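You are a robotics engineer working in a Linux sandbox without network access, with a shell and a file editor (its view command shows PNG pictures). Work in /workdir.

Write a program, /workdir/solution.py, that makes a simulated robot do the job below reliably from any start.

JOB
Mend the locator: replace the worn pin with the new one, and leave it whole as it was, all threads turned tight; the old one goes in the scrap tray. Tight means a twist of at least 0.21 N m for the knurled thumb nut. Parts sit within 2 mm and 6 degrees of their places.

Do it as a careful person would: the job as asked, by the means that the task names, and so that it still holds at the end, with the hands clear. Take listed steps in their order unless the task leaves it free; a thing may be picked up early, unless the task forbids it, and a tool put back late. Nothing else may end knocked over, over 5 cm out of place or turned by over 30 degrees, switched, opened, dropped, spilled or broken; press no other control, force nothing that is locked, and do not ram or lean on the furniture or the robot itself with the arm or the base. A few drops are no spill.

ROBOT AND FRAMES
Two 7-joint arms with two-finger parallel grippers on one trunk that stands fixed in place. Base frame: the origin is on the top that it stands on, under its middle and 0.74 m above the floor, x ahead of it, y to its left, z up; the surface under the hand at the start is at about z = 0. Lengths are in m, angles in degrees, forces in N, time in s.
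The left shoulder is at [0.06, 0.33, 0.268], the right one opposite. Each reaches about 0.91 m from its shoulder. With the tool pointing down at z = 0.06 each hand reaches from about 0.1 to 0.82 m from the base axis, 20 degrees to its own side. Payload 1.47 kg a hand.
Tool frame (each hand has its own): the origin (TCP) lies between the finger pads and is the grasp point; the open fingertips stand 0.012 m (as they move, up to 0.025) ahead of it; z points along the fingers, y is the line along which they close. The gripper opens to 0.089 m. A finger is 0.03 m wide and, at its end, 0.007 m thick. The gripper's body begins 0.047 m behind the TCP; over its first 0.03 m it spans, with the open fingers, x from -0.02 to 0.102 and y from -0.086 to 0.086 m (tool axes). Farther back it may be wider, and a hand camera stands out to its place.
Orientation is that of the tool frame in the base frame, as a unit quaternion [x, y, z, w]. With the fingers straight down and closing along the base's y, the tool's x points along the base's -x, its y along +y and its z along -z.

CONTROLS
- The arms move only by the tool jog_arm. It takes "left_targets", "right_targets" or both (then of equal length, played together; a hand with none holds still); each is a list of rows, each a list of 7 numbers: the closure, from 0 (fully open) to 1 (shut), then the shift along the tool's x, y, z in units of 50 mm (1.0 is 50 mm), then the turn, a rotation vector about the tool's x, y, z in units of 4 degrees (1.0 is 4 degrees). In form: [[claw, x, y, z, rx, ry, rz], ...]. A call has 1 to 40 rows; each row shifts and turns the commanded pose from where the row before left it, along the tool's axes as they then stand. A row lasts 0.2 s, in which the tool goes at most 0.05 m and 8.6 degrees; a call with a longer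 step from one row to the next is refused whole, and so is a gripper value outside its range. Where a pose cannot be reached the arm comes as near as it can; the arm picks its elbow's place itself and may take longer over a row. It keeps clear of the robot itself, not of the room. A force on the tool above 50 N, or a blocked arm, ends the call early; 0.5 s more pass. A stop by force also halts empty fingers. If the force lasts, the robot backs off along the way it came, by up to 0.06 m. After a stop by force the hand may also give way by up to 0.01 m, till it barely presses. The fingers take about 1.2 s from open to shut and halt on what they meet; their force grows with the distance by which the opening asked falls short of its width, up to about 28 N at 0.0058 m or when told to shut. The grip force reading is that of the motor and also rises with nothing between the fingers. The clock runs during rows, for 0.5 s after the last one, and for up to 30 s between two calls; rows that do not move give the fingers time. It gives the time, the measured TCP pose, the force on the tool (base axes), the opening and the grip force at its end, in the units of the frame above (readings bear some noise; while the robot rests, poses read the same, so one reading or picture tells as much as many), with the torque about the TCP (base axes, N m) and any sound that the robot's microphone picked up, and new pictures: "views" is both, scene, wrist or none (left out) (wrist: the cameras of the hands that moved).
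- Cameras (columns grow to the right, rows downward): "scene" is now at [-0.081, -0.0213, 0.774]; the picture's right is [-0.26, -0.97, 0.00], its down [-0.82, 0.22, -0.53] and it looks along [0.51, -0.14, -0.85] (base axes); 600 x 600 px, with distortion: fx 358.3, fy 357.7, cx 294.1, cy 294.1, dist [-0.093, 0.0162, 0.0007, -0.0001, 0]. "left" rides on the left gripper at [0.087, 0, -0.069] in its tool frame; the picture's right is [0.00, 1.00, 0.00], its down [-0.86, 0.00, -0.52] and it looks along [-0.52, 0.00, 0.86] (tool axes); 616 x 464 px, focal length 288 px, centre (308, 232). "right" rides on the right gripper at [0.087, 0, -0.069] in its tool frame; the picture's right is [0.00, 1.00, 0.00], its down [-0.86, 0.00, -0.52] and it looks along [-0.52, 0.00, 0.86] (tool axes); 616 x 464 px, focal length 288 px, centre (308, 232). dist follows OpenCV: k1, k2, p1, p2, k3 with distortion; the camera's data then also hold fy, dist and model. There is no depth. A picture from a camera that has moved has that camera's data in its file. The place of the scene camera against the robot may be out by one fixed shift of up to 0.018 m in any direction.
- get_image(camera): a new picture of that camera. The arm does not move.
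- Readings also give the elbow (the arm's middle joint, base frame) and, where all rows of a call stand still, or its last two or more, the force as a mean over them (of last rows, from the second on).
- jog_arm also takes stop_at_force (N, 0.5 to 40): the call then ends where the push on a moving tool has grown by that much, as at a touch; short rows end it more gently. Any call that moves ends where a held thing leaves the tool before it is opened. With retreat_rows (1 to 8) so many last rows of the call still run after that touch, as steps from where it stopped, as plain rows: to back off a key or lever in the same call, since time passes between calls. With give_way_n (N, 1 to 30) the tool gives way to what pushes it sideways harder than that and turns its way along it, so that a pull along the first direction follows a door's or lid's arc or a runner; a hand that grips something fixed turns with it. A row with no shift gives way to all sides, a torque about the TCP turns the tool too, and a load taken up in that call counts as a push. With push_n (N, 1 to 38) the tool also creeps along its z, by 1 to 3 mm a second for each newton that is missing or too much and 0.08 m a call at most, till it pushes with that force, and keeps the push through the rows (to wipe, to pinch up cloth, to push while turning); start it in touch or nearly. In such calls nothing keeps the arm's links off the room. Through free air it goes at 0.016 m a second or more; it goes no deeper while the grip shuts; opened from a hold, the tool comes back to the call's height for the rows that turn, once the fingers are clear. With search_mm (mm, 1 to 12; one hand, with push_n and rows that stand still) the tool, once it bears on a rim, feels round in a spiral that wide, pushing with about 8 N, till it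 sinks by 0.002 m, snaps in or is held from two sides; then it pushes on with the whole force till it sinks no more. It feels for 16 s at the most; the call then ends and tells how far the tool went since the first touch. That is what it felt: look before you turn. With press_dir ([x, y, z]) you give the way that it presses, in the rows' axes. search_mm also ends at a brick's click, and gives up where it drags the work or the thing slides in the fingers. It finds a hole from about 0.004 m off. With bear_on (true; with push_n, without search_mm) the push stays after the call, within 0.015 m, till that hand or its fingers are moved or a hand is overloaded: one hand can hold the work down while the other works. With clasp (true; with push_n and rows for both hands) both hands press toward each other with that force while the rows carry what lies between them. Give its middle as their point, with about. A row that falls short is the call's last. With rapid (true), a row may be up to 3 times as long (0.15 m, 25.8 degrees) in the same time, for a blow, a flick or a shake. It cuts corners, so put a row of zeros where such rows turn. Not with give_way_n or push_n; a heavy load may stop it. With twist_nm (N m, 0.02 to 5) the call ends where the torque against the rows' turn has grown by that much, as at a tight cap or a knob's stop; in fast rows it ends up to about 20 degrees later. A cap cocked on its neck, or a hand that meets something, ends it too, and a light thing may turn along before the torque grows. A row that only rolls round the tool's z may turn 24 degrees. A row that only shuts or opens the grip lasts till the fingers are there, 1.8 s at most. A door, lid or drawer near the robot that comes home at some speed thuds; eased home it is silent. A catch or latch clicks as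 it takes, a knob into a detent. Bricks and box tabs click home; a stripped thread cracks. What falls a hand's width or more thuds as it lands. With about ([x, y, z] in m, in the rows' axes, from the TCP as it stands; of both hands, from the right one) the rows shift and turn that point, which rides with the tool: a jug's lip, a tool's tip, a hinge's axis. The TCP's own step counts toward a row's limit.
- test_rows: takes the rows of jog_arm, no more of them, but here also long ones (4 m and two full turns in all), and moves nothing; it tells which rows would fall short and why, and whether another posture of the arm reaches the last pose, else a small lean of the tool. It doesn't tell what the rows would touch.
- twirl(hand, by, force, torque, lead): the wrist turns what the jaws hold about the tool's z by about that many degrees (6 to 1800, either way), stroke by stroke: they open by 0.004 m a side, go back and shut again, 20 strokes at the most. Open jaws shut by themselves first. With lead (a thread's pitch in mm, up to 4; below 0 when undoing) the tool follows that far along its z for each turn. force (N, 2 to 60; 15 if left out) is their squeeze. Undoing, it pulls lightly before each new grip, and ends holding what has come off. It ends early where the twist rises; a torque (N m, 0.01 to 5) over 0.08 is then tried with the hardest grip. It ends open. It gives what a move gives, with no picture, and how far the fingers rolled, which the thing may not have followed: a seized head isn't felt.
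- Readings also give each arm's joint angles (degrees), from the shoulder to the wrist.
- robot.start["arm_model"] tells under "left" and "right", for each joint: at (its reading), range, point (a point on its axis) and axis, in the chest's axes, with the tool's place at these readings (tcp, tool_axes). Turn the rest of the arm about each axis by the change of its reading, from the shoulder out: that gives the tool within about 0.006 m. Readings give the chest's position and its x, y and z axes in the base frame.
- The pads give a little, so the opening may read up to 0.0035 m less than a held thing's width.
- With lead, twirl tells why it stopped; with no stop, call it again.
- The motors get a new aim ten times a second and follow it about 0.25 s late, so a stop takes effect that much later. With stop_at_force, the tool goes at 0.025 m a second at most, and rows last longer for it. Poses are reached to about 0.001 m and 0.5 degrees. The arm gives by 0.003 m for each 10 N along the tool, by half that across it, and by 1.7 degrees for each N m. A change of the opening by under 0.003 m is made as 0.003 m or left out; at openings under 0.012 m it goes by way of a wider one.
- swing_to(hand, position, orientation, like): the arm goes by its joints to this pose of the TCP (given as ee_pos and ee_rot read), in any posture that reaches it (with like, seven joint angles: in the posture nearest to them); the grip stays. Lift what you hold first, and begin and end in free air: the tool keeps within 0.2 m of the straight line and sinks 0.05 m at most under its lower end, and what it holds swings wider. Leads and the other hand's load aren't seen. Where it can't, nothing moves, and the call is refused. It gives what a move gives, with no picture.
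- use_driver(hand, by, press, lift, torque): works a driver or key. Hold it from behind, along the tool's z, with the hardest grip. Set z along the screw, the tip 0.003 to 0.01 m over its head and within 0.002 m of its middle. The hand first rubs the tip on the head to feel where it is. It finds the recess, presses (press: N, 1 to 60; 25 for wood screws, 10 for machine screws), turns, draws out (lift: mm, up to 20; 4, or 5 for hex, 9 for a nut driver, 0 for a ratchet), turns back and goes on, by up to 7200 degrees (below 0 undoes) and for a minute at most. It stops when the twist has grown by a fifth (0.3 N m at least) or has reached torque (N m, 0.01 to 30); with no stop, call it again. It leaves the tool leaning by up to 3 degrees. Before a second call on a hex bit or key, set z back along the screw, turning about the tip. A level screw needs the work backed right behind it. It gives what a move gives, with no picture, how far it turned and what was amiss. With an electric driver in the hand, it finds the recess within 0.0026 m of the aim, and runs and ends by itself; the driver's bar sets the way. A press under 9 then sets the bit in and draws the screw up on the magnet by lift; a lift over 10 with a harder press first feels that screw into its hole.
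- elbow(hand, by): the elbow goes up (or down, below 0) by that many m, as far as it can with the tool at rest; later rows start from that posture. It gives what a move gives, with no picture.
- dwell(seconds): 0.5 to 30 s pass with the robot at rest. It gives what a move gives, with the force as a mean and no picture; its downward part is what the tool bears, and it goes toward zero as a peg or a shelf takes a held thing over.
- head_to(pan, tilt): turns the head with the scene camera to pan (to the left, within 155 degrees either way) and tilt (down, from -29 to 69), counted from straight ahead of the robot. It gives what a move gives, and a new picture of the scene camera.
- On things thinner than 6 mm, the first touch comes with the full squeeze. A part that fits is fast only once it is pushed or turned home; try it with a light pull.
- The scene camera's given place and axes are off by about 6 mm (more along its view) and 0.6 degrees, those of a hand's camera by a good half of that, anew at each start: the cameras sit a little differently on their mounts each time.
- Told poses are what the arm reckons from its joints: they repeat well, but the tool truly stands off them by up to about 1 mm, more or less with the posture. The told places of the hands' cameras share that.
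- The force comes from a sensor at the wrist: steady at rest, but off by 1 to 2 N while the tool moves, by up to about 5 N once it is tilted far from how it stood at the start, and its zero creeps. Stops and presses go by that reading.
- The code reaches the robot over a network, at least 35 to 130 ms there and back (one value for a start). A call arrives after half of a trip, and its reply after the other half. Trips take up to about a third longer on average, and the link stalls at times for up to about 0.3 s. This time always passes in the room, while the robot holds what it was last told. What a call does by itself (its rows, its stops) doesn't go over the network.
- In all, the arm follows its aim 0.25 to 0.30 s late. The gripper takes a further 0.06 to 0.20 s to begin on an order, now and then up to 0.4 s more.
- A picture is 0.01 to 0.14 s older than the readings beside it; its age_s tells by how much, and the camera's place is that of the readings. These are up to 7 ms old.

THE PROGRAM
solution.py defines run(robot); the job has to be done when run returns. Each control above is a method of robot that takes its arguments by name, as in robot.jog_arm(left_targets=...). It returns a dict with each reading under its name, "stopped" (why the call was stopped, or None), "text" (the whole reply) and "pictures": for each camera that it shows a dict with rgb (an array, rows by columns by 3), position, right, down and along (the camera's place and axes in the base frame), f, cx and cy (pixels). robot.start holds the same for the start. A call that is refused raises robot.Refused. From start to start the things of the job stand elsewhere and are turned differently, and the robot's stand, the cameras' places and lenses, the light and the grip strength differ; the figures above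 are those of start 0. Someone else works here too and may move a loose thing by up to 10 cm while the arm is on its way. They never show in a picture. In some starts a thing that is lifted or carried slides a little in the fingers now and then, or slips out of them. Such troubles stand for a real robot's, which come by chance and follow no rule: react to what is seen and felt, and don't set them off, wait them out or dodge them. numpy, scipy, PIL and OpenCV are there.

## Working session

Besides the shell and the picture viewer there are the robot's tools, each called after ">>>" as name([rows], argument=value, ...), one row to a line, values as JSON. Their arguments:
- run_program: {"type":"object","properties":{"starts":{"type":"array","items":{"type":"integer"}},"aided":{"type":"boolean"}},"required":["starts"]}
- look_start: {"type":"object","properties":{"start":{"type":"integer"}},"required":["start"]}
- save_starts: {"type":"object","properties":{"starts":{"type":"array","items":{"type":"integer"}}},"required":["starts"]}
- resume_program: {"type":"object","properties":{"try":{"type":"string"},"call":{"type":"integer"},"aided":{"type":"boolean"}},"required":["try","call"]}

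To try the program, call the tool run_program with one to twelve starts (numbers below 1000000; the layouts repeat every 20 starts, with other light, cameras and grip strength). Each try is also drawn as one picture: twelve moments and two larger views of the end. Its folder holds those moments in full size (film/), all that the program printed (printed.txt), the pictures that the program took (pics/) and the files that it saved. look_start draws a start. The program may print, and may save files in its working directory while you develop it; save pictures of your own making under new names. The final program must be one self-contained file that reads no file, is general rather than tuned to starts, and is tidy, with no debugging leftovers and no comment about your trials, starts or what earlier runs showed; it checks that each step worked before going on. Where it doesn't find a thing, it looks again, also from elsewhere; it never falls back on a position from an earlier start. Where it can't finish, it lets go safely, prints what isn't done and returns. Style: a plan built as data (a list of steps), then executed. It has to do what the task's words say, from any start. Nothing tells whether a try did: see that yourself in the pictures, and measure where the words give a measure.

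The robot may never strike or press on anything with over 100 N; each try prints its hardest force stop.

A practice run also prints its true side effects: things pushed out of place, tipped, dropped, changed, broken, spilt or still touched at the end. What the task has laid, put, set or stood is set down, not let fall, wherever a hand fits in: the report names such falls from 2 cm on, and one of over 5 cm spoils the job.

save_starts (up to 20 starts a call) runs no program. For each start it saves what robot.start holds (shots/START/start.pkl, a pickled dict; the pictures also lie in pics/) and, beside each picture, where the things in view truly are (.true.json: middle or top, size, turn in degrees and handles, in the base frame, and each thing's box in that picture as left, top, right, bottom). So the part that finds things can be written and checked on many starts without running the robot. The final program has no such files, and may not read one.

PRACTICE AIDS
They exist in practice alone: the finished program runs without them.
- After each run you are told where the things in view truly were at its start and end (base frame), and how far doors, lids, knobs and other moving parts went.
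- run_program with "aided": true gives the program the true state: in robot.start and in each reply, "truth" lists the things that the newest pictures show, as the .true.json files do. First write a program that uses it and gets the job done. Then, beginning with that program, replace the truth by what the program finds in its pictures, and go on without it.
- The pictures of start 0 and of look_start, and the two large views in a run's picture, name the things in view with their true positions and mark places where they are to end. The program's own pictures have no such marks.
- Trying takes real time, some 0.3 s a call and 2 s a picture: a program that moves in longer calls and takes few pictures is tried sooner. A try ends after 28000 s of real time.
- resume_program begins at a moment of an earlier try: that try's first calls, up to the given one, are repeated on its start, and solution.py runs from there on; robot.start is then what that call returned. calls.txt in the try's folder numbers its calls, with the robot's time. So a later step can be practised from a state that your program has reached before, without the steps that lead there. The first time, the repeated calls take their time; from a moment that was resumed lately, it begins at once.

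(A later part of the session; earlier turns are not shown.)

```bash
cd /workdir/dev; sed -n 1,345p p4_job.py
```

```text
# ---------------------------------------------------------------- the job

SURVEY_STATIONS = [(0.46, 0.36, 180), (0.46, 0.04, 180), (0.30, 0.02, 0), (0.30, 0.36, 0)]   # x, y outward, roll
STUDY_STATIONS = [(0.03, 0, 0.27, -130, 0), (0, 0, 0.205, -130, 0), (0, 0.03, 0.21, -40, 0),   # x, y, z, wrist, tilt
                  (0.04, -0.04, 0.25, -40, 20), (0, 0, 0.205, 50, 0), (0.02, 0.03, 0.23, 110, 0)]
GRASP_TILTS = (0, 15, -15, 30, -30, -45, 45, 60)
TABLE_TILTS = (-33, 63)
PECKS = [(0, 0)] + [(r * np.cos(a), r * np.sin(a)) for r, n in ((0.0013, 6), (0.0026, 12))
                    for a in np.arange(n) * 2 * np.pi / n]
STROKE, STROKE_Z, STROKE_OPENING = 280, 0.1655, 0.035
TIGHT, FIRM = 0.21, 0.33


class Job:
    """What is known about the bench, and the skills that the plan is made of."""

    def __init__(self, robot):
        self.robot, self.hands = robot, [Hand(robot, "right"), Hand(robot, "left")]
        self.chart = Chart()
        self.locator = self.tray = self.holder = None
        self.tightened = set()
        self.parts = {part.name: part for part in (
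            Part("first nut", NUT, NUT_SEATS[0], 0.028, 0.012, 0.009),
            Part("second nut", NUT, NUT_SEATS[1], 0.028, 0.012, 0.009),
            Part("rest block", BLOCK, BLOCK_SEAT, 0.042, 0.008, 0.0055),
            Part("keeper plate", PLATE, PLATE_SEAT, 0.050, 0.006, 0.004),
            Part("worn pin", WORN_PIN, PIN_SEAT, 0.016, 0.064, 0.012),
            Part("new pin", NEW_PIN, PIN_SEAT, 0.016, 0.060, 0.015))}
        self.parts["new pin"].seated = False

    # ------------------------------------------------------------ getting about

    def heights(self, without=None):
        """The chart, with the things whose places are known drawn in."""
        heights = self.chart.carved_heights()
        resting = [part for part in self.parts.values() if part.pose and not part.hand and not part.lost]
        fixed = [(pieces, pose) for pieces, pose in
                 ((FIXTURE, self.locator), ([HOLDER], self.holder), (TRAY.pieces, self.tray)) if pose]
        for pieces, pose in fixed:
            heights[self.chart.footprint(apply(pose, pieces[0]), 0.025)] = 0
        loose = [(part.shape.pieces, part.pose) for part in resting if part is not without]
        for pieces, pose in fixed + [(ROBOT, placed(0, 0, 0))] + loose:
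            for piece in pieces:
                points = apply(pose, piece)
                heights = np.maximum(heights, self.chart.footprint(points) * points[:, 2].max())
            if pose is self.tray:
                heights[self.chart.footprint(apply(pose, TRAY_INSIDE))] = TRAY_FLOOR
        return heights

    def cloud(self, hand):
        """Points of the gripper and of what it holds, in the tool frame."""
        points = gripper_cloud(hand.opening)
        if hand.part:
            low, high = hand.part.corners.min(axis=0), hand.part.corners.max(axis=0)
            points = np.r_[points, apply(hand.part.grip, filled(np.array(list(product(*zip(low, high)))), 0.008))]
        return points

    def route(self, hand, goal):
        """Stances that lead to the goal: up, across over whatever stands between, and down."""
        heights, cloud = ndimage.maximum_filter(self.heights(), 5), self.cloud(hand)
        start, end = np.hstack(hand.stance), np.hstack(goal)
        count = int(max(np.linalg.norm((end - start)[:2]) / 0.035, np.linalg.norm((end - start)[3:]) / 15)) + 2
        stances = [Stance(state[:3], *state[3:]) for state in np.linspace(start, end, count)]
        levels = np.array([stance.at[2] for stance in stances])
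        need = levels + [0.015 - self.chart.headroom(heights, cloud, stance) for stance in stances]
        need = np.maximum(ndimage.maximum_filter1d(need, 3), levels)
        need = np.minimum(np.maximum.accumulate(need), np.maximum.accumulate(need[::-1])[::-1]).clip(0, 0.42)
        return [stance._replace(at=at_height(stance.at, z)) for stance, z in zip(stances, need)] + [goal]

    def can_get_to(self, hand, goal):
        """Whether the arm reaches the goal from above; a hand at work is first taken out of the way."""
        if hand.reach(goal.at) > 0.78:
            return False
        self.make_way(hand)
        route = self.route(hand, goal)
        return hand.can_follow(route[:-2:max(1, len(route) // 8)] + route[-2:])

    def travel(self, hand, goal):
        self.make_way(hand)
        hand.parked = False
        hand.glide(*self.route(hand, goal))

    def hand_for(self, point):
        """The hand that is best placed to work at a point; the one already at work is preferred."""
        return min(self.hands, key=lambda hand: abs(hand.reach(point) - 0.42) + 0.15 * hand.parked)

    def make_way(self, hand):
        for other in self.hands:
            if other is not hand:
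                self.park(other)

    def park(self, hand):
        if not hand.parked:
            spot = np.array([0.28, -0.48 * hand.side, 0.36])
            hand.glide(*self.route(hand, Stance(spot, hand.roll_at(spot, -100), 0)))
            hand.parked = True

    def above(self, hand, stance, gap=0.018):
        """The stance, raised until the tool is that far over everything under it."""
        headroom = self.chart.headroom(ndimage.maximum_filter(self.heights(), 5), self.cloud(hand), stance)
        return raised(stance, max(gap - headroom, 0))

    # ------------------------------------------------------------ finding things

    def look(self, hand):
        view = hand.look()
        self.chart.carve(view)
        return view

    def scan(self, hand):
        """Views of the bench from high up, on this hand's side."""
        for x, y, roll in SURVEY_STATIONS:
            self.travel(hand, Stance(np.array([x, -y * hand.side, 0.38]), roll * hand.side, 0))
            yield self.look(hand)

    def survey(self):
        """Finds the locator and the tray, and lets each hand measure the locator for itself."""
        self.locator = None
        views = [view for hand in self.hands for view in self.scan(hand)]
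        rests = [placed(0, 0, 0, yaw) for yaw in range(0, 180, 10)]
        matches = sorted((match for view in views for match in view.spot(NUT_PAIR, rests)), key=lambda m: -m.score)
        if not matches or matches[0].score < 0.6:
            raise Trouble("the locator was not found")
        self.note_locator(matches[0].pose)
        for hand in self.hands[::-1]:
            views += self.study(hand)
        self.chart.clear()
        for view in views:
            self.chart.carve(view)
        self.note_locator(self.hands[0].locator)
        if not self.note_tray(views):
            raise Trouble("the scrap tray was not found")
        self.note_new_pin(views)

    def note_locator(self, pose):
        self.locator = pose
        for part in self.parts.values():
            if part.seated:
                part.pose = compose(pose, part.seat)

    def study(self, hand):
        """Looks at the locator from several sides, to measure both it and how the camera sits."""
        views = []
        for x, y, z, wrist, tilt in STUDY_STATIONS:
            roll = hand.roll_at(self.locator.at, wrist)
            self.travel(hand, Stance(at_height(self.locator.at, z) + attitude(roll) @ [x, y, 0], roll, tilt))
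            views.append(self.look(hand))
        share, hand.locator = calibrate(views, self.locator)
        if share < 0.65:
            raise Trouble(f"the {hand.name} camera does not see the locator clearly")
        return views

    def note_tray(self, views):
        rests = [placed(0, 0, 0, yaw) for yaw in range(0, 180, 15)]
        matches = [(match, view) for view in views for match in view.spot(TRAY, rests)[:1]]
        if not matches:
            return False
        (score, rough), view = max(matches, key=lambda pair: pair[0].score)
        change, _ = fit(lambda change: [(view, TRAY, slid(rough, change), [])], [0.02, 0.02, 10], (16, 8, 4))
        if score > 0.5:
            self.tray = slid(rough, change)
        return score > 0.5

    def note_new_pin(self, views):
        """The new pin stands in its holder where most views agree on it."""
        pin, rest = self.parts["new pin"], placed(0, 0, HOLDER_FLOOR)
        head = Shape("brass", PIN_PIECES[:2])
        matches = [match for view in views for match in view.spot(head, [rest])[:2] if match.score > 0.5]
        agreement = [sum(other.score for other in matches if np.linalg.norm(other.pose.at - match.pose.at) < 0.008)
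                     for match in matches]
        pin.lost = not matches or max(agreement) < 2
        pin.pose = placed(*self.locator.at) if pin.lost else matches[int(np.argmax(agreement))].pose
        self.holder = None if pin.lost else placed(*pin.pose.at[:2], 0)

    def confirm(self, view, part):
        """Measures a part anew near where it is thought to rest; False if it is not there."""
        start = part.pose
        change, share = fit(lambda change: [(view, part.shape, slid(start, change), [])],
                            [0.005, 0.005, 5 if part.is_bar or start.axes[2, 2] ** 2 < 0.5 else 0.01], (12, 6, 3, 2))
        if share < 0.6 or view.overlap(part.shape, slid(start, change)) < 0.6:
            return False
        part.pose = slid(start, change)
        return True

    def sightings(self, view, part):
        """Rough poses in which the part may lie in this view, best first."""
        heights = self.heights(without=part)
        rests = list(part.rests(0.0)) + ([placed(0, 0, HOLDER_FLOOR)] if part.shape is NEW_PIN else [])
        twins = [other.pose for other in self.parts.values()
                 if other is not part and other.shape is part.shape and not other.hand and not other.lost]
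        found = []
        for match in view.spot(part.shape, rests):
            middle = apply(match.pose, part.hold)
            if (match.score > 0.55 and self.chart.lookup(heights, middle) < 0.05
                    and all(np.linalg.norm((middle - apply(pose, part.hold))[:2]) > 0.02 for pose in twins + found)):
                found.append(match.pose)
        return found

    def views_for(self, part):
        """Views of ever more of the bench, beginning where the part was last."""
        hand = self.hand_for(part.pose.at)
        for wrist in (-110, 30):
            stance = Stance(at_height(part.pose.at, 0.27), hand.roll_at(part.pose.at, wrist), 0)
            if self.can_get_to(hand, self.above(hand, stance)):
                self.travel(hand, self.above(hand, stance))
                yield self.look(hand)
        for hand in self.hands:
            yield from self.scan(hand)

    def search(self, part):
        """Looks for a part until it is found and measured."""
        part.lost, part.seated, part.bad_grasps, tried = True, False, [], []
        for view in self.views_for(part):
            for rough in self.sightings(view, part)[:2]:
                if all(np.linalg.norm(rough.at - pose.at) > 0.02 for pose in tried):
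                    tried.append(rough)
                    if self.examine(part, apply(rough, part.corners).mean(axis=0)):
                        return
        raise Trouble(f"the {part.name} was not found")

    def examine(self, part, point):
        """Looks closely at a place from several sides; True if the part is there, in whichever pose."""
        hand, views = self.hand_for(point), []
        for wrist in sorted((-125, -10, 105), key=lambda wrist: abs(hand.roll_at(point, wrist) - hand.roll)):
            stance = self.above(hand, Stance(point + 0.12 * UP, hand.roll_at(point, wrist), 0))
            if self.can_get_to(hand, stance):
                self.travel(hand, stance)
                views.append(self.look(hand))
        best = measure(views, part, point, self.levels_at(point, part))
        if not best or best.score < 0.6:
            return False
        end_for_end = part.is_bar and abs(best.pose.axes[2, 2]) > 0.8 and best.pose.axes[:, 0] @ part.pose.axes[:, 0] < 0
        part.pose, part.lost = slid(best.pose, [0, 0, 180 * end_for_end]), False
        if part.shape is NEW_PIN and part.pose.axes[2, 2] > 0.9 and part.pose.at[2] == HOLDER_FLOOR:
            self.holder = placed(*part.pose.at[:2], 0)
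        return True

    def levels_at(self, point, part):
        """The heights of what a part at this place may rest on."""
        heights = self.heights(without=part)
        under = heights[np.linalg.norm(self.chart.cells - point[:2], axis=-1) < 0.02]
        levels = {round(z, 3) for z in under if z < STUD_TOP} | {0.0}
        if part.shape is NEW_PIN and self.holder:
            levels.add(HOLDER_FLOOR)
        return sorted(levels)

    # ------------------------------------------------------------ taking and leaving

    def resting_tilts(self, part, grip):
        """The tilts in which a part so gripped can be left: (quarter turns from how it is wanted, tilt)."""
        up = grip.axes[:, 2]
        upright = np.degrees(np.arctan2(up[0], -up[2]))
        lacks = (1, 0, 0, 1) if part.shape is WORN_PIN else (0, 1, 1, 2)
        least = -50 if part.shape is NEW_PIN else -20 if part.shape is WORN_PIN else TABLE_TILTS[0]
        tilts = [(lack, wrap(upright + quarter)) for lack, quarter in zip(lacks, (0, 90, -90, 180))]
        return sorted((pair for pair in tilts if least <= pair[1] <= TABLE_TILTS[1]), key=lambda p: (p[0], abs(p[1])))

    def grasps(self, part):
        """Hands and stances that can take the part without touching anything else, best first."""
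        pose, heights, options = part.pose, self.heights(without=part), []
        cloud, tip = gripper_cloud(part.width, part.width + 0.02), fingertip(part.width)
        hold, standing = apply(pose, part.hold), abs(pose.axes[2, 2]) > 0.8
        across = heading(pose.axes[:, 1]) if part.is_bar else heading(pose.axes[:, 2]) + 90
        period = 180 if part.is_bar or not standing else 15
        for hand, tilt in product(self.hands, GRASP_TILTS):
            for order, roll in enumerate(hand.rolls_like(90 - across if period == 180 else 0, hold, period)):
                stance = Stance(hold - (tip - part.depth) * attitude(roll, tilt)[:, 2], roll, tilt)
                short = max(0.0019 - self.chart.headroom(heights, cloud, stance), 0)
                stance = raised(stance, short)
                drop = part.depth * np.cos(np.radians(tilt)) + 0.015 * abs(np.sin(np.radians(tilt))) - short
                endings = self.resting_tilts(part, compose(invert(pose_of(stance)), pose))
                if drop < 0.003 or not endings or hand.reach(hold) > 0.76:
                    continue
                if any(name == hand.name and abs(r - roll) < 40 and t == tilt for name, r, t in part.bad_grasps):
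                    continue
                tight = self.chart.headroom(ndimage.maximum_filter(heights, 5), GRIPPER_BODY, stance) < 0.005
                cost = (200 * endings[0][0] + abs(endings[0][1]) + 0.1 * abs(tilt) + 3000 * short + 10 * tight
                        + order * period / 30 + 15 * (part.is_bar and self.is_back_to_front(part, hand, roll))
                        + 20 * (hand.side < 0) + 400 * max(abs(hand.reach(hold) - 0.44) - 0.16, 0))
                options.append((cost, hand, stance))
        return [(hand, stance) for _, hand, stance in sorted(options, key=lambda option: option[0])]

    def is_back_to_front(self, part, hand, roll):
        """Whether a bar so taken needs the more awkward roll to go on the locator the way round that it was."""
        easy = hand.rolls_like(-heading(self.locator.axes[:, 0]), self.locator.at, 180)[0]
        return abs(wrap(roll + heading(part.pose.axes[:, 0]) - heading(self.locator.axes[:, 0]) - easy)) > 90

    def approach(self, part):
        """Brings an open hand over the part; gives the hand and the stance in which to take it."""
        for _ in range(4):
            if part.lost:
                self.search(part)
            hand, stance = next((grasp for grasp in self.grasps(part)[:25] if self.can_get_to(*grasp)), (None, None))
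            if not hand:
                part.lost, part.bad_grasps = not part.seated, []
                raise Trouble(f"no hand can get at the {part.name}")
            hand.open_to(part.width + 0.02)
            self.travel(hand, self.above(hand, stance))
            before = part.pose
            if part.seated:
                part.pose = compose(hand.locator, part.seat)
            elif not self.confirm(self.look(hand), part):
                part.lost = True
                continue
            change = compose(part.pose, invert(before))
            return hand, Stance(apply(change, stance.at), stance.roll - heading(change.axes[:, 0]), stance.tilt)
        raise Trouble(f"the {part.name} is not where it seemed to be")

    def take(self, part):
        """Grips a part and lifts it clear."""
        hand, stance = self.approach(part)
        hand.settle(stance._replace(at=at_height(stance.at, hand.aim.at[2])), 0.0008)
        if hand.feel(stance.at[2] - hand.aim.at[2], 5, 0.005) and hand.pose.at[2] > stance.at[2] + 0.003:
            part.bad_grasps.append((hand.name, stance.roll, stance.tilt))
            raise Trouble(f"the fingers met something on their way to the {part.name}")
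        hand.settle(stance, 0.0008)
        hand.open_to(0)
        if abs(hand.opening - part.width + 0.001) > 0.004:
            part.lost = True
            raise Trouble(f"the fingers did not close on the {part.name}")
        self.note_grip(hand, part, part.pose)
        lift = self.above(hand, hand.stance).at[2] - hand.aim.at[2]
        if hand.feel(lift, 20, 0.005):
            raise Trouble(f"the {part.name} sticks")
        part.seated = False
        self.check_grip(part)

    def note_grip(self, hand, part, pose):
        """Works out how a part that stood at this pose lies in the jaws that have just shut on it."""
        grip = compose(invert(hand.pose), pose)
        if part.is_bar:
            across = grip.axes[:, 1] * np.sign(grip.axes[1, 1])
            squaring = np.degrees(np.cross(across, [0, 1, 0]))
        else:
            squaring = np.degrees(np.cross(grip.axes[:, 2], grip.axes[:, 2] * [1, 0, 1]))
        part.grip = nudged(grip, [0, -apply(grip, part.hold)[1], 0, *squaring], part.hold)
        part.hand, hand.part, part.bad_grasps = hand, part, []
        if not part.is_bar and not part.seated:
            part.grip, _ = held_pose(self.look(hand), part, fresh=True)

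    def check_grip(self, part):
        """Makes sure that the part is still held, and measures how it has slid."""
        hand = part.hand
```

```bash
cd /workdir/dev; sed -n 346,700p p4_job.py; cat p5_plan.py
```

```text
        if hand.opening < part.width - 0.006:
            raise Trouble(f"the {part.name} slipped out of the fingers")
        view = self.look(hand)
        part.grip, share = held_pose(view, part)
        if share < 0.3:
            raise Trouble(f"the {part.name} is not seen properly in the fingers")

    def stance_for(self, part, point, roll, tilt):
        """The stance that brings the held part's foot over the point, and its lowest edge to the point's height."""
        pose = compose(Pose(attitude(roll, tilt), np.zeros(3)), part.grip)
        return Stance(point - at_height(pose.at, apply(pose, part.corners)[:, 2].min()), roll, tilt)

    def foot(self, part):
        """The height of the held part's lowest edge."""
        return apply(compose(part.hand.pose, part.grip), part.corners)[:, 2].min()

    def let_go(self, part):
        hand = part.hand
        part.pose, part.hand, hand.part = compose(hand.pose, part.grip), None, None
        hand.open_to(part.width + (0.007 if part.is_nut and part.seated else 0.016))
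        hand.glide(self.above(hand, hand.stance), step=0.015)

    def free_spots(self, part):
        """Places on the table with room for the part and the hand, best first."""
        hand, heights, cells = part.hand, self.heights(), self.chart.cells
        room = ndimage.distance_transform_edt(heights < 0.002) * Chart.CELL - np.abs(part.corners[:, :2]).max()
        space = ndimage.distance_transform_edt(heights < 0.06) * Chart.CELL
        brink = ndimage.distance_transform_edt(~self.chart.beside_table()) * Chart.CELL
        score = (2 * np.minimum(space, 0.21) + 3 * np.minimum(room, 0.06) + 1.5 * np.minimum(brink, 0.12)
                 - 0.25 * np.linalg.norm(cells - self.locator.at[:2], axis=-1)
                 - 3 * np.maximum(np.abs(hand.reach(cells) - 0.44) - 0.12, 0))
        score[room < 0.015] = -np.inf
        for _ in range(12):
            best = np.unravel_index(score.argmax(), score.shape)
            if np.isfinite(score[best]):
                yield np.r_[cells[best], 0]
            score[np.linalg.norm(cells - cells[best], axis=-1) < 0.04] = -np.inf

    def landing(self, part, points, rolls, tilt):
        """The first of the stances for leaving the part that is clear and in reach."""
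        hand, heights = part.hand, ndimage.maximum_filter(self.heights(), 3)
        for point in points:
            for roll in rolls(point):
                stance = self.stance_for(part, point, roll, tilt)
                if (self.chart.headroom(heights, GRIPPER_BODY, stance) > 0.002
                        and self.can_get_to(hand, raised(stance, 0.003))):
                    return stance
        raise Trouble(f"there is no place to leave the {part.name}")

    def lower(self, part, level):
        """Lowers the held part until it or the fingers touch, and lets go."""
        self.check_grip(part)
        part.hand.feel(level - 0.008 - self.foot(part), 3)
        if self.foot(part) > level + 0.014:
            raise Trouble(f"something is in the way under the {part.name}")
        self.let_go(part)
        part.pose = laid(part, part.pose, level)

    def set_down(self, part):
        """Leaves the held part on a free place of the table, as near to upright as the grip allows."""
        hand = part.hand
        tilts = [tilt for _, tilt in self.resting_tilts(part, part.grip) if tilt >= TABLE_TILTS[0]] + [0]
        stance = self.landing(part, self.free_spots(part), lambda point: sorted(
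            hand.rolls_like(hand.roll, point, 45), key=lambda roll: abs(roll - hand.roll)), tilts[0])
        self.travel(hand, raised(stance, 0.015))
        self.lower(part, 0.0)
        part.lost = not self.confirm(self.look(hand), part)

    def fetch(self, part):
        """Ends with the part held so that it can be fitted; rights it on the table if need be."""
        for _ in range(5):
            if not part.hand:
                self.take(part)
            lack, tilt = (self.resting_tilts(part, part.grip) + [(1, 0)])[0]
            if lack == 0 and (part.is_pin or abs(tilt) < 6):
                return tilt
            self.set_down(part)
        raise Trouble(f"the {part.name} could not be taken squarely")

    # ------------------------------------------------------------ nuts

    def grip_nut(self, nut, wrist):
        """Grips a nut on its stud; gives the hand, and the twist that its wrist read with the jaws still open."""
        hand = self.hand_for(self.locator.at)
        axis = apply(hand.locator, nut.seat.at)
        stance = Stance(at_height(axis, STROKE_Z), hand.roll_at(axis, wrist), 0)
        hand.open_to(STROKE_OPENING)
        if np.linalg.norm(hand.aim.at - stance.at) > 0.01:
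            self.travel(hand, raised(stance, 0.045)._replace(roll=hand.roll_at(axis, -60)))
            hand.twist(stance.roll - hand.roll)
            hand.settle(raised(stance, 0.025))
            if hand.feel(-0.025, 5):
                raise Trouble(f"the fingers met something on their way to the {nut.name}")
        else:
            hand.twist(stance.roll - hand.roll)
        hand.settle(stance, 0.0008)
        idle = hand.reading("torque")[2]
        hand.open_to(0)
        if abs(hand.opening - nut.width + 0.001) > 0.004:
            raise Trouble(f"the fingers did not close on the {nut.name}")
        return hand, idle

    def comes_off(self, hand, level):
        """Pulls lightly on the gripped nut, which the tool holds at about this level."""
        hand.glide(raised(hand.stance, level + 0.003 - hand.aim.at[2]), step=0.002)
        return hand.pose.at[2] > level + 0.0018

    def unscrew(self, nut):
        """Turns a nut off its stud, and ends holding it."""
        for _ in range(14):
            hand, _ = self.grip_nut(nut, STROKE / 2)
            level = hand.pose.at[2] + PITCH * STROKE / 360
            if hand.twist(-STROKE, -PITCH * STROKE / 360):
                raise Trouble(f"the {nut.name} does not turn")
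            if self.comes_off(hand, level):
                axis = apply(hand.locator, nut.seat.at)
                self.note_grip(hand, nut, placed(*axis[:2], THREAD_START + hand.pose.at[2] - level))
                nut.seated = False
                hand.glide(raised(hand.stance, 0.012), step=0.004)
                hand.twist(hand.roll_at(axis, -70) - hand.roll)
                hand.glide(self.above(hand, hand.stance))
                return self.check_grip(nut)
        raise Trouble(f"the {nut.name} does not come off")

    def start_nut(self, nut):
        """Sets a held nut on its stud and turns until the thread has caught."""
        hand = nut.hand
        axis = apply(hand.locator, nut.seat.at)
        roll = hand.roll_at(axis, -STROKE / 2)
        self.travel(hand, self.above(hand, self.stance_for(nut, at_height(axis, STUD_TOP), roll, 0)))
        self.check_grip(nut)
        for peck in PECKS:
            over = self.stance_for(nut, at_height(axis, STUD_TOP + 0.003) + [*peck, 0], roll, 0)
            hand.settle(over)
            hand.feel(THREAD_START - 0.008 - self.foot(nut), 2.5, 0.002)
            level = hand.pose.at[2] - PITCH * STROKE / 360
            if self.foot(nut) < STUD_TOP - 0.001:
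                hand.glide(raised(hand.stance, -0.001))
                hand.twist(STROKE, PITCH * STROKE / 360, twist_nm=0.15)
                if not self.comes_off(hand, level):
                    nut.pose, nut.seated, nut.hand, hand.part = compose(self.locator, nut.seat), True, None, None
                    return hand.open_to(STROKE_OPENING)
                hand.glide(raised(hand.stance, 0.005))
                hand.twist(roll - hand.roll)
            hand.glide(raised(hand.stance, 0.004))
            self.check_grip(nut)
        raise Trouble(f"the {nut.name} does not catch on its thread")

    def run_down(self, nut):
        """Turns a nut down its stud, stroke by stroke, until the twist rises."""
        for _ in range(14):
            hand, _ = self.grip_nut(nut, -STROKE / 2)
            if hand.twist(STROKE, PITCH * STROKE / 360, twist_nm=0.1):
                return
        raise Trouble(f"the {nut.name} does not draw tight")

    def tighten(self, nut):
        """Turns a nut on in small steps until the wrist, at rest, feels a firm twist; less will do if the jaws slip."""
        (hand, idle), twist = self.grip_nut(nut, -70), 0.0
        for wanted in [FIRM] * 22 + [TIGHT + 0.05] * 14:
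            hand.twist(5 if twist < 0.12 else 3)
            twist = hand.reading("torque")[2] - idle
            if twist >= wanted:
                break
        hand.open_to(STROKE_OPENING)
        hand.glide(raised(hand.stance, 0.045), step=0.015)
        if twist < wanted:
            raise Trouble(f"the {nut.name} is not tight")
        if self.rise(hand, nut) > 0.002:
            self.unscrew(nut)
            raise Trouble(f"the {nut.name} jammed before it was down")

    # ------------------------------------------------------------ steps

    def take_off(self, name):
        """Takes a part off the locator and leaves it on the table."""
        part = self.parts[name]
        if part.lost:
            self.search(part)
        if part.seated and part.is_nut:
            self.unscrew(part)
        elif not part.hand and (part.seated or part.pose.at[2] > 0.05):
            self.take(part)
        if part.hand:
            self.set_down(part)

    def scrap(self, name):
        """Lays a pin in the scrap tray."""
        pin = self.parts[name]
        if pin.lost:
            self.search(pin)
        if not pin.hand and self.in_tray(pin):
            return self.check_scrap(pin)
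        tilt = self.fetch(pin)
        hand = pin.hand
        for _ in range(4):
            tray = self.tray
            along = compose(Pose(attitude(0, tilt), np.zeros(3)), pin.grip).axes[:, 2]
            stance = self.landing(pin, [at_height(tray.at, TRAY_FLOOR)], lambda point: [
                roll for quarter in (0, 90) for roll in
                hand.rolls_like(quarter - heading(tray.axes[:, 0]), point, 180)], tilt)
            stance = stance._replace(at=stance.at - 0.052 * turn("z", -stance.roll) @ (along * [1, 1, 0]))
            self.travel(hand, self.above(hand, stance, 0.04))
            view = self.look(hand)
            if view.share_of("green", TRAY, tray) < 0.1 and view.share_of("red", TRAY, tray) > 0.2:
                break
            self.find_tray(hand, view)
        else:
            raise Trouble("the scrap tray is not where it seemed to be")
        self.lower(pin, TRAY_FLOOR)
        self.check_scrap(pin)

    def find_tray(self, hand, view):
        if not self.note_tray([view]) and not any(self.note_tray([view]) for view in self.scan(hand)):
            raise Trouble("the scrap tray was not found")

    def in_tray(self, pin):
        ends = apply(invert(self.tray), apply(pin.pose, [[0, 0, 0], [0, 0, 0.09]]))
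        return np.all(np.abs(ends) < [0.075, 0.06, 0.035])

    def check_scrap(self, pin):
        hand = self.hand_for(self.tray.at)
        self.travel(hand, self.above(hand, Stance(at_height(self.tray.at, 0.16), hand.roll_at(self.tray.at, -70), 0)))
        view = self.look(hand)
        self.find_tray(hand, view)
        for match in view.spot(pin.shape, list(pin.rests(TRAY_FLOOR))):
            pin.pose = match.pose
            if match.score > 0.5 and self.in_tray(pin):
                return
        pin.lost, pin.pose = True, placed(*self.tray.at)
        raise Trouble(f"the {pin.name} is not seen in the tray")

    def put_on(self, name):
        """Fits the pin, the plate or the block; where it hangs on a rim, tries a little aside."""
        part = self.parts[name]
        if part.seated:
            return self.check_seat(part)
        tilt = self.fetch(part)
        hand = part.hand
        seat = compose(hand.locator, part.seat)
        if part.is_bar:
            length = attitude(0, tilt) @ part.grip.axes[:, 0]
            rolls = [roll for half in (0, 180) for roll in
                     hand.rolls_like(half + heading(length) - heading(seat.axes[:, 0]), seat.at, 360)]
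            rim, trials = PIN_TOP, [(0, 0, yaw) for yaw in (0, 1.2, -1.2, 2.4, -2.4, 3.6, -3.6)]
        else:
            rolls = hand.rolls_like(-heading(seat.axes[:, 0]), seat.at, 180 if abs(tilt) < 6 else 45)
            rim, trials = POST_TOP, [(*peck, 0) for peck in PECKS]
        stance = self.landing(part, [at_height(seat.at, seat.at[2] + 0.002)], lambda point: rolls, tilt)
        self.travel(hand, self.above(hand, stance, 0.012))
        self.check_grip(part)
        for x, y, yaw in trials:
            tilt = self.resting_tilts(part, part.grip)[0][1]
            hand.settle(self.stance_for(part, at_height(seat.at, rim + 0.003) + [x, y, 0], stance.roll + yaw, tilt))
            if self.slide_home(part, seat.at[2]):
                part.seated = True
                self.let_go(part)
                part.pose = compose(self.locator, part.seat)
                return self.check_seat(part)
            hand.feel(rim + 0.004 - self.foot(part), 20)
            self.check_grip(part)
        raise Trouble(f"the {name} does not go on")

    def slide_home(self, part, level):
        """Eases the held part down, centring it anew wherever it catches; True if it has reached the level."""
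        hand, rim = part.hand, STUD_TOP if part.is_bar else POST_TOP
        for _ in range(6):
            hand.feel(level - 0.003 - self.foot(part), 4)
            if not level + 0.0018 < self.foot(part) < rim - 0.004:
                break
            hand.glide(raised(hand.stance, 0.002))
            hand.find_middle()
        return self.foot(part) < level + 0.0018

    def screw_on(self, name):
        """Screws a nut on and tightens it; one that has been tightened before is only tried again."""
        nut = self.parts[name]
        if not nut.seated:
            self.fetch(nut)
            self.start_nut(nut)
        if nut not in self.tightened:
            self.run_down(nut)
        self.tightened.discard(nut)
        self.tighten(nut)
        self.tightened.add(nut)

    def rise(self, hand, part):
        """How far a part on the locator stands over its seat; looks again from other sides if it is not seen well."""
        seat = compose(hand.locator, part.seat)
        others = [(other.shape, compose(hand.locator, other.seat)) for other in self.parts.values()
                  if other.seated and other is not part]
        rises = []
        for wrist in (None, -120, -20, 80):
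            if wrist or np.linalg.norm((hand.aim.at - seat.at)[:2]) > 0.05:
                self.travel(hand, Stance(at_height(seat.at, 0.21), hand.roll_at(seat.at, wrist or -70), 0))
            rise, share = seated_rise(self.look(hand), part, seat, others)
            if share > 0.4:
                if abs(rise) < 0.002:
                    return rise
                rises.append(rise)
        if not rises:
            raise Trouble(f"the {part.name} is not seen on the locator")
        return np.median(rises)

    def check_seat(self, part):
        if abs(self.rise(self.hand_for(self.locator.at), part)) > 0.002:
            raise Trouble(f"the {part.name} does not sit down in its place")

    def withdraw(self):
        for hand in self.hands:
            self.park(hand)

    def give_up(self):
        """Leaves on the table whatever is still held, and takes the hands clear."""
        self.recover()
        for hand in self.hands:
            if hand.part:
                self.set_down(hand.part)
        self.withdraw()

    def recover(self):
        """After trouble: notes what has been lost, and gets the hands clear."""
        for hand in self.hands:
            part = hand.part
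            if part and hand.opening < part.width - 0.006:
                part.pose, part.hand, hand.part = compose(hand.pose, part.grip), None, None
                part.lost, part.seated = True, False
            if not hand.parked:
                if not hand.part and hand.closure > 0.9:
                    hand.open_to(hand.opening + 0.008)
                hand.feel(self.above(hand, hand.stance).at[2] - hand.aim.at[2], 20)


# ---------------------------------------------------------------- the plan

Step = namedtuple("Step", "aim skill arguments")

PLAN = [
    Step("find the locator, the new pin and the scrap tray", Job.survey, ()),
    Step("take off the first nut", Job.take_off, ("first nut",)),
    Step("take off the second nut", Job.take_off, ("second nut",)),
    Step("take off the rest block", Job.take_off, ("rest block",)),
    Step("take off the keeper plate", Job.take_off, ("keeper plate",)),
    Step("lay the worn pin in the scrap tray", Job.scrap, ("worn pin",)),
    Step("fit the new pin", Job.put_on, ("new pin",)),
    Step("fit the keeper plate", Job.put_on, ("keeper plate",)),
    Step("fit the rest block", Job.put_on, ("rest block",)),
    Step("screw on the first nut", Job.screw_on, ("first nut",)),
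    Step("screw on the second nut", Job.screw_on, ("second nut",)),
    Step("make sure that the first nut is still tight", Job.screw_on, ("first nut",)),
    Step("make sure that the worn pin still lies in the tray", Job.scrap, ("worn pin",)),
    Step("take the hands clear", Job.withdraw, ()),
]
GIVE_UP = Step("let go safely", Job.give_up, ())
ATTEMPTS = 6


def carry_out(job, step):
    """Does a step, trying again after trouble; False if it could not be done."""
    for attempt in range(ATTEMPTS):
        try:
            if attempt:
                job.recover()
            step.skill(job, *step.arguments)
            return True
        except (Trouble, job.robot.Refused) as trouble:
            print(f"{step.aim}: {trouble}")
    return False


def run(robot):
    job = Job(robot)
    for number, step in enumerate(PLAN):
        if not carry_out(job, step):
            carry_out(job, GIVE_UP)
            print("Not done: " + "; ".join(left.aim for left in PLAN[number:]))
            return
    print("The locator is mended.")
```

```bash
cd /workdir/dev; cat hooks.py off.py resume.sh log.sh rep.py; cat /tmp/t2.py; ls /workdir; ls /workdir/tries 2>/dev/null | tail -30
```

```text
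# ======== DEV HOOKS
import json as _json, sys as _sys, time as _time
np.set_printoptions(precision=4, suppress=True, linewidth=200)
_f=lambda v,k=1:'('+' '.join(f'{x:.{k}f}' for x in v)+')'
_T=[0]; _TR={}
def _log(*a):
    with open('moves.txt','a') as o: print(f'[{_T[0]:.0f}]',*a,file=o)
def _who(k=3):
    fr=_sys._getframe(2); out=[]
    while fr and len(out)<k:
        n=fr.f_code.co_name
        if n=='carry_out': break
        if n not in ('jog','follow','glide','look','<lambda>','<genexpr>') and n[0]!='_': out.append(n)
        fr=fr.f_back
    return '<'.join(out)
def _jog(s,rows,_j=Hand.jog,**kw):
    st='EXC'
    try:
        st=_j(s,rows,**kw); return st
    finally:
        r=s.reply; n=s.name; _T[0]=r['time']
        _log(f"{_who()} {n[0]} {_f(s.pose.at*1000)} r{wrap(90-heading(s.pose.axes[:,1])):.1f} t{np.degrees(np.arctan2(s.pose.axes[2,0],-s.pose.axes[2,2])):.1f} F{_f(r[n+'_force'])} T{r[n+'_torque'][2]:.2f} w{s.opening*1000:.1f} q{_f(r[n+'_joint angles'],0)} {str(r['stopped'] or '')[:32]} {' '.join(l[:80] for l in r['text'].splitlines() if 'sound' in l or 'heard' in l)}")
Hand.jog=_jog
_n=[0]
def _look(s):
    r=s.robot.get_image(camera=s.name); p=r['pictures'][s.name]; _n[0]+=1
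    v=View(s.camera,p,s.pose.at,s.opening); v.number=_n[0]; v.truth=r.get('truth')
    cv2.imwrite(f'v{_n[0]:03d}.png',np.ascontiguousarray(p['rgb'][...,::-1]))
    held=s.part and dict(name=s.part.name,axes=s.part.grip.axes.tolist(),at=s.part.grip.at.tolist())
    with open('views.jsonl','a') as o:
        print(_json.dumps(dict(n=_n[0],who=_who(),hand=s.name,time=_T[0],at=list(s.pose.at),opening=s.opening,mount=list(s.camera.mount),held=held,loc=s.locator and [*s.locator.at,heading(s.locator.axes[:,0])],pic={k:(np.asarray(x).tolist()) for k,x in p.items() if k!='rgb'},truth=r.get('truth'))),file=o)
    _log(f"VIEW {_n[0]} {_who()}")
    return v
Hand.look=_look
def _can(s,st,_c=Hand.can_follow):
    ok=_c(s,st)
    if not ok: _log('CANNOT',s.name,_f(np.hstack(st[-1]),3),_who())
    return ok
Hand.can_follow=_can
def _err(view,part,pose):
    key={'brass':'pin' if part.is_pin else 'nut','blue':'plate','dark':'worn','grey':'block'}[part.shape.colour]
    if key=='pin': key='new pin'
    c=apply(pose,[0,0,part.corners[:,2].max()/2]); ts=[t for t in (view.truth or []) if key in t['name']]
    if not ts: return ''
    t=min(ts,key=lambda t:np.linalg.norm(t['centre']-c))
    return f"ERR{_f((c-t['centre'])*1000)} yaw{wrap(heading(pose.axes[:,0])-t['yaw'],180):.1f} ttilt{t.get('tilt')}"
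_ps=lambda p:f"{_f(p.at*1000)} yaw{heading(p.axes[:,0]):.1f} up{_f(p.axes[:,2],2)}"
def held_pose(view,part,_h=held_pose,**k):
    g,sh=_h(view,part,**k); u=g.axes[:,2]
    _log(f"HELD {part.name} {sh:.2f} d{_f((apply(g,part.hold)-apply(part.grip,part.hold))*1000)} hold{_f(apply(g,part.hold)*1000)} lean{np.degrees(np.arctan2(u[0],-u[2])):.1f}",_err(view,part,compose(view.tool,g)))
    return g,sh
def _confirm(s,view,part,_c=Job.confirm):
    b=part.pose; ok=_c(s,view,part); _log(f"CONFIRM {part.name} {ok} ov{view.overlap(part.shape,part.pose):.2f} sh{_SH[0]:.2f} d{_f((part.pose.at-b.at)*1000)} {_ps(part.pose)}",_err(view,part,part.pose)); return ok
Job.confirm=_confirm
_SH=[0]
def fit(*a,_fit=fit,**k):
    r=_fit(*a,**k); _SH[0]=r[1]; return r
def seated_rise(view,part,seat,others,_s=seated_rise):
    r=_s(view,part,seat,others); _log(f"SEAT {part.name} rise{r[0]*1000:.1f} sh{r[1]:.2f}",_err(view,part,seat)); return r
def calibrate(views,rough,_c=calibrate):
    r=_c(views,rough); _log('CAL',f'{r.score:.2f}',_ps(r.pose),_f(views[0].camera.mount*[1,1,1,1e3,1e3,1e3],2)); return r
def measure(views,part,point,levels,_m=measure):
    r=_m(views,part,point,levels); _log('MEASURE',part.name,_f(point*1000),levels,r and f'{r.score:.2f} {_ps(r.pose)} {_err(views[-1],part,r.pose)}'); return r
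def _tray(s,views,_c=Job.note_tray):
    ok=_c(s,views); _log('TRAY',ok,s.tray and _ps(s.tray)); return ok
Job.note_tray=_tray
def carry_out(job,step,_c=carry_out):
    if step not in PLAN: return _c(job,step)
    if PLAN.index(step)<_FROM[0]: return True
    _log('=====',step.aim,'calls',_CALLS[0]); _dump(job,PLAN.index(step)); ok=_c(job,step)
    cv2.imwrite(f'chart{PLAN.index(step):02d}.png',cv2.applyColorMap((job.heights()/.28*255).clip(0,255).astype(np.uint8),cv2.COLORMAP_JET)[::-1,::-1].copy())
    return ok
def _init(s,m,_i=Trouble.__init__): _i(s,m); _log('TROUBLE',m)
Trouble.__init__=_init
import pickle as _pk, zlib as _z, base64 as _b
_FROM=[0]; _CALLS=[0]; _STATE=[None]
class _R:
    def __init__(s,r): s._r=r; s.start=r.start; s.Refused=r.Refused
    def __getattr__(s,n):
        f=getattr(s._r,n)
        def g(**k): _CALLS[0]+=1; return f(**k)
        return g
_P=lambda p:p and tuple(p); _U=lambda p:p and Pose(*p)
def _dump(j,k):
    st=dict(k=k,calls=_CALLS[0],unseen=j.chart.unseen,poses=[_P(p) for p in (j.locator,j.tray,j.holder)],
      hands=[(h.reply|{'pictures':None},h.shoulder,h.camera.mount,h.camera.table,_P(h.locator),h.parked,h.closure,h.roll,h.tilt,_P(h.aim)) for h in j.hands],
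      parts={n:(_P(p.pose),p.seated,p.lost) for n,p in j.parts.items()})
    open(f'state{k:02d}.b64','wb').write(_b.b64encode(_z.compress(_pk.dumps(st))))
def _jinit(j,robot,_i=Job.__init__):
    st=_STATE[0] and _pk.loads(_z.decompress(_b.b64decode(_STATE[0])))
    robot=_R(robot)
    if st:
        robot.start={**st['hands'][0][0],'arm_model':{n:{'point':[[.06,y,0]]} for n,y in (('right',-.33),('left',.33))}}
    _i(j,robot)
    if st:
        _FROM[0]=st['k']; _CALLS[0]=st['calls']; j.chart.unseen=st['unseen']; j.locator,j.tray,j.holder=map(_U,st['poses'])
        for h,v in zip(j.hands,st['hands']):
            h.reply,h.shoulder,h.camera.mount,h.camera.table,l,h.parked,h.closure,h.roll,h.tilt,a=v; h.locator=_U(l); h.aim=_U(a)
        for n,(p,se,lo) in st['parts'].items(): q=j.parts[n]; q.pose=_U(p); q.seated=se; q.lost=lo
Job.__init__=_jinit
# offline helpers: loads the parts and recorded views
import json,glob,os,sys,time
import numpy as np,cv2
np.set_printoptions(precision=2,suppress=True,linewidth=200)
_src=''.join(open(f).read() for f in sorted(glob.glob('/workdir/dev/p[0-9]_*.py')))
exec(compile(_src,'parts','exec'))
def load(run,only=None,usemount=False):
    cams={'left':Camera(),'right':Camera()}; out={}; first=set()
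    for l in open(f'/workdir/runs/{run}/views.jsonl'):
        v=json.loads(l)
        if only is not None and v['n'] not in only and v['hand'] in first: continue
        first.add(v['hand'])
        p=dict(v['pic']); p['rgb']=cv2.imread(f'/workdir/runs/{run}/v{v["n"]:03d}.png')[...,::-1]
        c=cams[v['hand']]
        if usemount and v['mount']: c.mount=np.array(v['mount'])
        w=View(c,p,np.array(v['at']),v['opening']); w.meta=v; out[v['n']]=w
    return out
def truth(w,name): return [t for t in w.meta['truth'] or [] if t['name']==name]
def show(w,items=(),fingers=True,classes=False):
    im=np.ascontiguousarray(w.rgb[...,::-1].astype(np.uint8))
    if classes:
        im=np.full_like(im,200)
        for k,c in dict(green=(60,140,60),brass=(0,220,255),blue=(255,80,0),red=(0,0,255),dark=(0,0,0),grey=(90,60,90)).items(): im[w.masks[k]]=c
    if fingers: cv2.drawContours(im,cv2.findContours(w.hidden.astype(np.uint8),cv2.RETR_LIST,cv2.CHAIN_APPROX_NONE)[0],-1,(255,0,255),1)
    for sh,po in items:
        pts,_=w.outline(sh,po)
        for q in np.round(w.project(apply(po,pts))).astype(int):
            if 0<=q[0]<616 and 0<=q[1]<464: im[q[1],q[0]]=(255,255,255)
    return im
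def grid(ims,cols,scale=1,out='/tmp/m.png'):
    ims=[cv2.resize(i,None,fx=scale,fy=scale,interpolation=cv2.INTER_AREA if scale<1 else cv2.INTER_NEAREST) for i in ims]
    while len(ims)%cols: ims.append(ims[0]*0)
    cv2.imwrite(out,np.vstack([np.hstack(ims[i:i+cols]) for i in range(0,len(ims),cols)]))
def mkpart(name):
    return {'first nut':Part("first nut", NUT, NUT_SEATS[0], 0.028, 0.012, 0.009),'second nut':Part("second nut", NUT, NUT_SEATS[1], 0.028, 0.012, 0.009),
     'rest block':Part("rest block", BLOCK, BLOCK_SEAT, 0.042, 0.008, 0.0055),'keeper plate':Part("keeper plate", PLATE, PLATE_SEAT, 0.050, 0.006, 0.004),
     'worn pin':Part("worn pin", WORN_PIN, PIN_SEAT, 0.016, 0.064, 0.012),'new pin':Part("new pin", NEW_PIN, PIN_SEAT, 0.016, 0.060, 0.015)}[name]
def heldpart(w):
    h=w.meta['held']; p=mkpart(h['name']); p.grip=Pose(np.array(h['axes']),np.array(h['at'])); return p
def metas(run): return [json.loads(l) for l in open(f'/workdir/runs/{run}/views.jsonl')]
#!/bin/bash
# resume.sh RUN STEP : builds solution.py that goes on from that step; prints the call number
cd /workdir; f=runs/$1/state$(printf %02d $2).b64
echo "_STATE[0]='$(cat $f)'" > /tmp/state.py; dev/build.sh "/tmp/state.py $3"
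python -c "
import pickle,zlib,base64;print('call',pickle.loads(zlib.decompress(base64.b64decode(open('$f').read())))['calls'])"
#!/bin/bash
# log.sh RUN FROM_PATTERN N [q]: compact log
if [ "$4" = q ]; then f='cat'; else f="sed s/.q(.*)//"; fi
awk "/$2/,0" /workdir/runs/$1/moves.txt | grep -v "^\[[0-9]*\] settle<" | $f | cut -c1-190 | head -${3:-40}
def rep(f,a,b):
    f='/workdir/dev/'+f; s=open(f).read(); assert s.count(a)==1,(f,s.count(a),a[:60]); open(f,'w').write(s.replace(a,b))
def between(f,a,b,new):
    f='/workdir/dev/'+f; s=open(f).read(); assert s.count(a)==1,(f,s.count(a),a[:60]); i=s.index(a); j=s.index(b,i+1) if b else len(s); open(f,'w').write(s[:i]+new+s[j:])
exec(open('/workdir/dev/off.py').read())
import collections
E=collections.defaultdict(list)
for run in ['014_start1','015_start1','016_start100','016_start101','016_start102','016_start103','016_start104','016_start105']:
    ms=metas(run)
    tab=[m['n'] for m in ms if m['mount'][0] and not m['held'] and any('block' in t['name'] and t['centre'][2]<0.012 and not t.get('tilt') and np.hypot(t['centre'][0]-m['at'][0],t['centre'][1]-m['at'][1])<.03 for t in m['truth'] or [])][:4]
    held=[m['n'] for m in ms if m['held'] and m['held']['name']=='rest block'][:4]
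    seat=[m['n'] for m in ms if m['who'].startswith('rise<check_seat') and any('block' in t['name'] and t['centre'][2]>.1 for t in m['truth'])][:1]
    V=load(run,tab+held+seat,True)
    for n in tab:
        v=V[n]; t=truth(v,'black rest block')[0]; p=placed(t['centre'][0]+.002,t['centre'][1]-.002,0,t['yaw']+2)
        c,sh=fit(lambda c:[(v,BLOCK,slid(p,c),[])],[.005,.005,5],(12,6,3,2)); q=slid(p,c)
        d=(q.at-t['centre'])@q.axes*1000
        E['tab'].append([d[0],d[1],wrap(heading(q.axes[:,0])-t['yaw'],180),sh,v.overlap(BLOCK,q),v.spot(BLOCK,list(mkpart('rest block').rests(0)))[0].score])
    for n in held:
        v=V[n]; t=truth(v,'black rest block')[0]; part=heldpart(v); g,sh=held_pose(v,part); q=compose(v.tool,g)
        d=(apply(q,[0,0,.011])-t['centre'])@v.tool.axes*1000
        E['held'].append([d[0],d[2],np.degrees(np.arcsin(q.axes[:,2]@v.tool.axes[:,0])),t.get('tilt') or 0,sh])
    for n in seat:
        v=V[n]; l=v.meta['loc']; L=placed(*l); E['seat'].append(seated_rise(v,mkpart('rest block'),compose(L,BLOCK_SEAT),[(NEW_PIN,compose(L,PIN_SEAT))])*np.array([1000,1]))
for k,e in E.items():
    e=np.array(e); print(k,len(e),'mean',e.mean(0),'rms',np.sqrt((e**2).mean(0)),'min',e.min(0),'max',e.max(0))
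print(np.array(E['tab'])); print(np.array(E['held']))
V=load('016_start104',[74,75,76],True); ims=[]
for n in (74,75,76):
    v=V[n]; t=truth(v,'black rest block')[0]; print(t,v.meta['at']); p=placed(*t['centre'][:2],t['centre'][2]-.011,t['yaw']); ims.append(show(v,[(BLOCK,p)]))
for n in (74,75,76):
    v=V[n]; t=truth(v,'black rest block')[0]; p=placed(*t['centre'][:2],t['centre'][2]-.011,t['yaw']); ims.append(show(v,[(BLOCK,p)],classes=True))
grid(ims,3,.8)
dev
lst.py
pics
runs
shots
solution.py
start0
```

```bash
cd /workdir; ls runs | tail -20; time python /tmp/t2.py
```

```text
011_start25
011_start26
011_start27
011_start3
011_start4
011_start48
011_start49
012_start1
013_start1
014_start1
015_start1
016_start100
016_start101
016_start102
016_start103
016_start104
016_start105
017_start104
018_start104
019_start104
tab 15 mean [-0.46  0.21 -0.15  0.9   0.85  0.63] rms [1.01 0.67 0.29 0.91 0.85 0.63] min [-2.67 -1.14 -0.63  0.71  0.79  0.54] max [0.52 1.26 0.39 0.99 0.94 0.77]
held 23 mean [ 0.45 -0.08  0.08  0.09  0.87] rms [1.01 0.57 0.38 0.29 0.89] min [-0.67 -1.14 -0.34  0.    0.48] max [3.09 1.29 1.54 1.   1.  ]
seat 4 mean [0.18 0.73] rms [0.41 0.74] min [-0.31  0.63] max [0.57 0.81]
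[[-1.14 -0.11 -0.29  0.89  0.82  0.54]
 [-0.98  0.24 -0.32  0.96  0.87  0.57]
 [ 0.52  0.1  -0.19  0.97  0.83  0.55]
 [ 0.35 -0.24 -0.22  0.98  0.83  0.55]
 [ 0.42  0.43 -0.11  0.93  0.89  0.65]
 [ 0.23  0.09 -0.13  0.99  0.9   0.62]
 [ 0.17  0.22 -0.15  0.87  0.87  0.6 ]
 [-1.44 -1.14  0.39  0.83  0.79  0.68]
 [-0.49  0.1  -0.06  0.94  0.8   0.77]
 [-0.17  1.23 -0.07  0.95  0.79  0.69]
 [ 0.21  0.54 -0.    0.82  0.8   0.71]
 [-1.62  1.26 -0.63  0.76  0.81  0.55]
 [-2.67  1.16 -0.61  0.71  0.85  0.62]
 [-0.02 -0.4   0.08  0.95  0.94  0.66]
 [-0.32 -0.25  0.11  0.97  0.92  0.65]]
[[-0.16 -0.31  0.09  0.    0.96]
 [ 0.47 -0.26  0.04  0.    0.96]
 [ 0.96 -0.3   0.08  0.    0.67]
 [ 1.09 -0.74  0.05  0.    0.7 ]
 [-0.48  0.24  0.13  0.    0.98]
 [-0.6   0.3   0.31  0.    0.95]
 [ 0.11  0.74  0.13  0.    0.88]
 [ 0.03  0.56 -0.08  0.    0.94]
 [-0.13 -0.82 -0.13  0.    0.96]
 [-0.67  0.36  0.09  0.    0.96]
 [-0.18 -0.25 -0.28  0.    0.91]
 [ 0.37 -1.14 -0.22  0.    0.96]
 [ 0.03 -0.04 -0.24  0.    0.97]
 [ 0.11 -0.35 -0.34  0.    0.95]
 [ 0.31 -0.43 -0.02  0.    1.  ]
 [ 0.33 -0.69 -0.18  0.    0.85]
 [ 0.7   1.29  0.42  1.    0.61]
 [ 3.09  0.51 -0.11  0.    0.48]
 [ 2.8   0.38  1.54  1.    0.53]
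 [ 0.23 -0.3  -0.07  0.    0.96]
 [ 1.03 -0.11 -0.02  0.    0.96]
 [ 0.91  0.21  0.23  0.    0.97]
 [-0.01 -0.62  0.35  0.    0.97]]
{'name': 'black rest block', 'centre': [0.268, -0.572, 0.011], 'size': [0.116, 0.042, 0.022], 'yaw': -90.0, 'tilt': 0, 'foot_top_z': [0.0, 0.022]} [0.2695, -0.5712, 0.0587]
{'name': 'black rest block', 'centre': [0.269, -0.572, 0.03], 'size': [0.116, 0.042, 0.022], 'yaw': -91.0, 'tilt': 0, 'foot_top_z': [0.019, 0.041]} [0.2691, -0.5692, 0.0446]
{'name': 'black rest block', 'centre': [0.285, -0.002, 0.192], 'size': [0.116, 0.042, 0.022], 'yaw': -91.0, 'tilt': 1, 'foot_top_z': [0.179, 0.204]} [0.2848, 0.0001, 0.2087]
real	0m7.444s
user	0m7.399s
sys	0m0.154s
```

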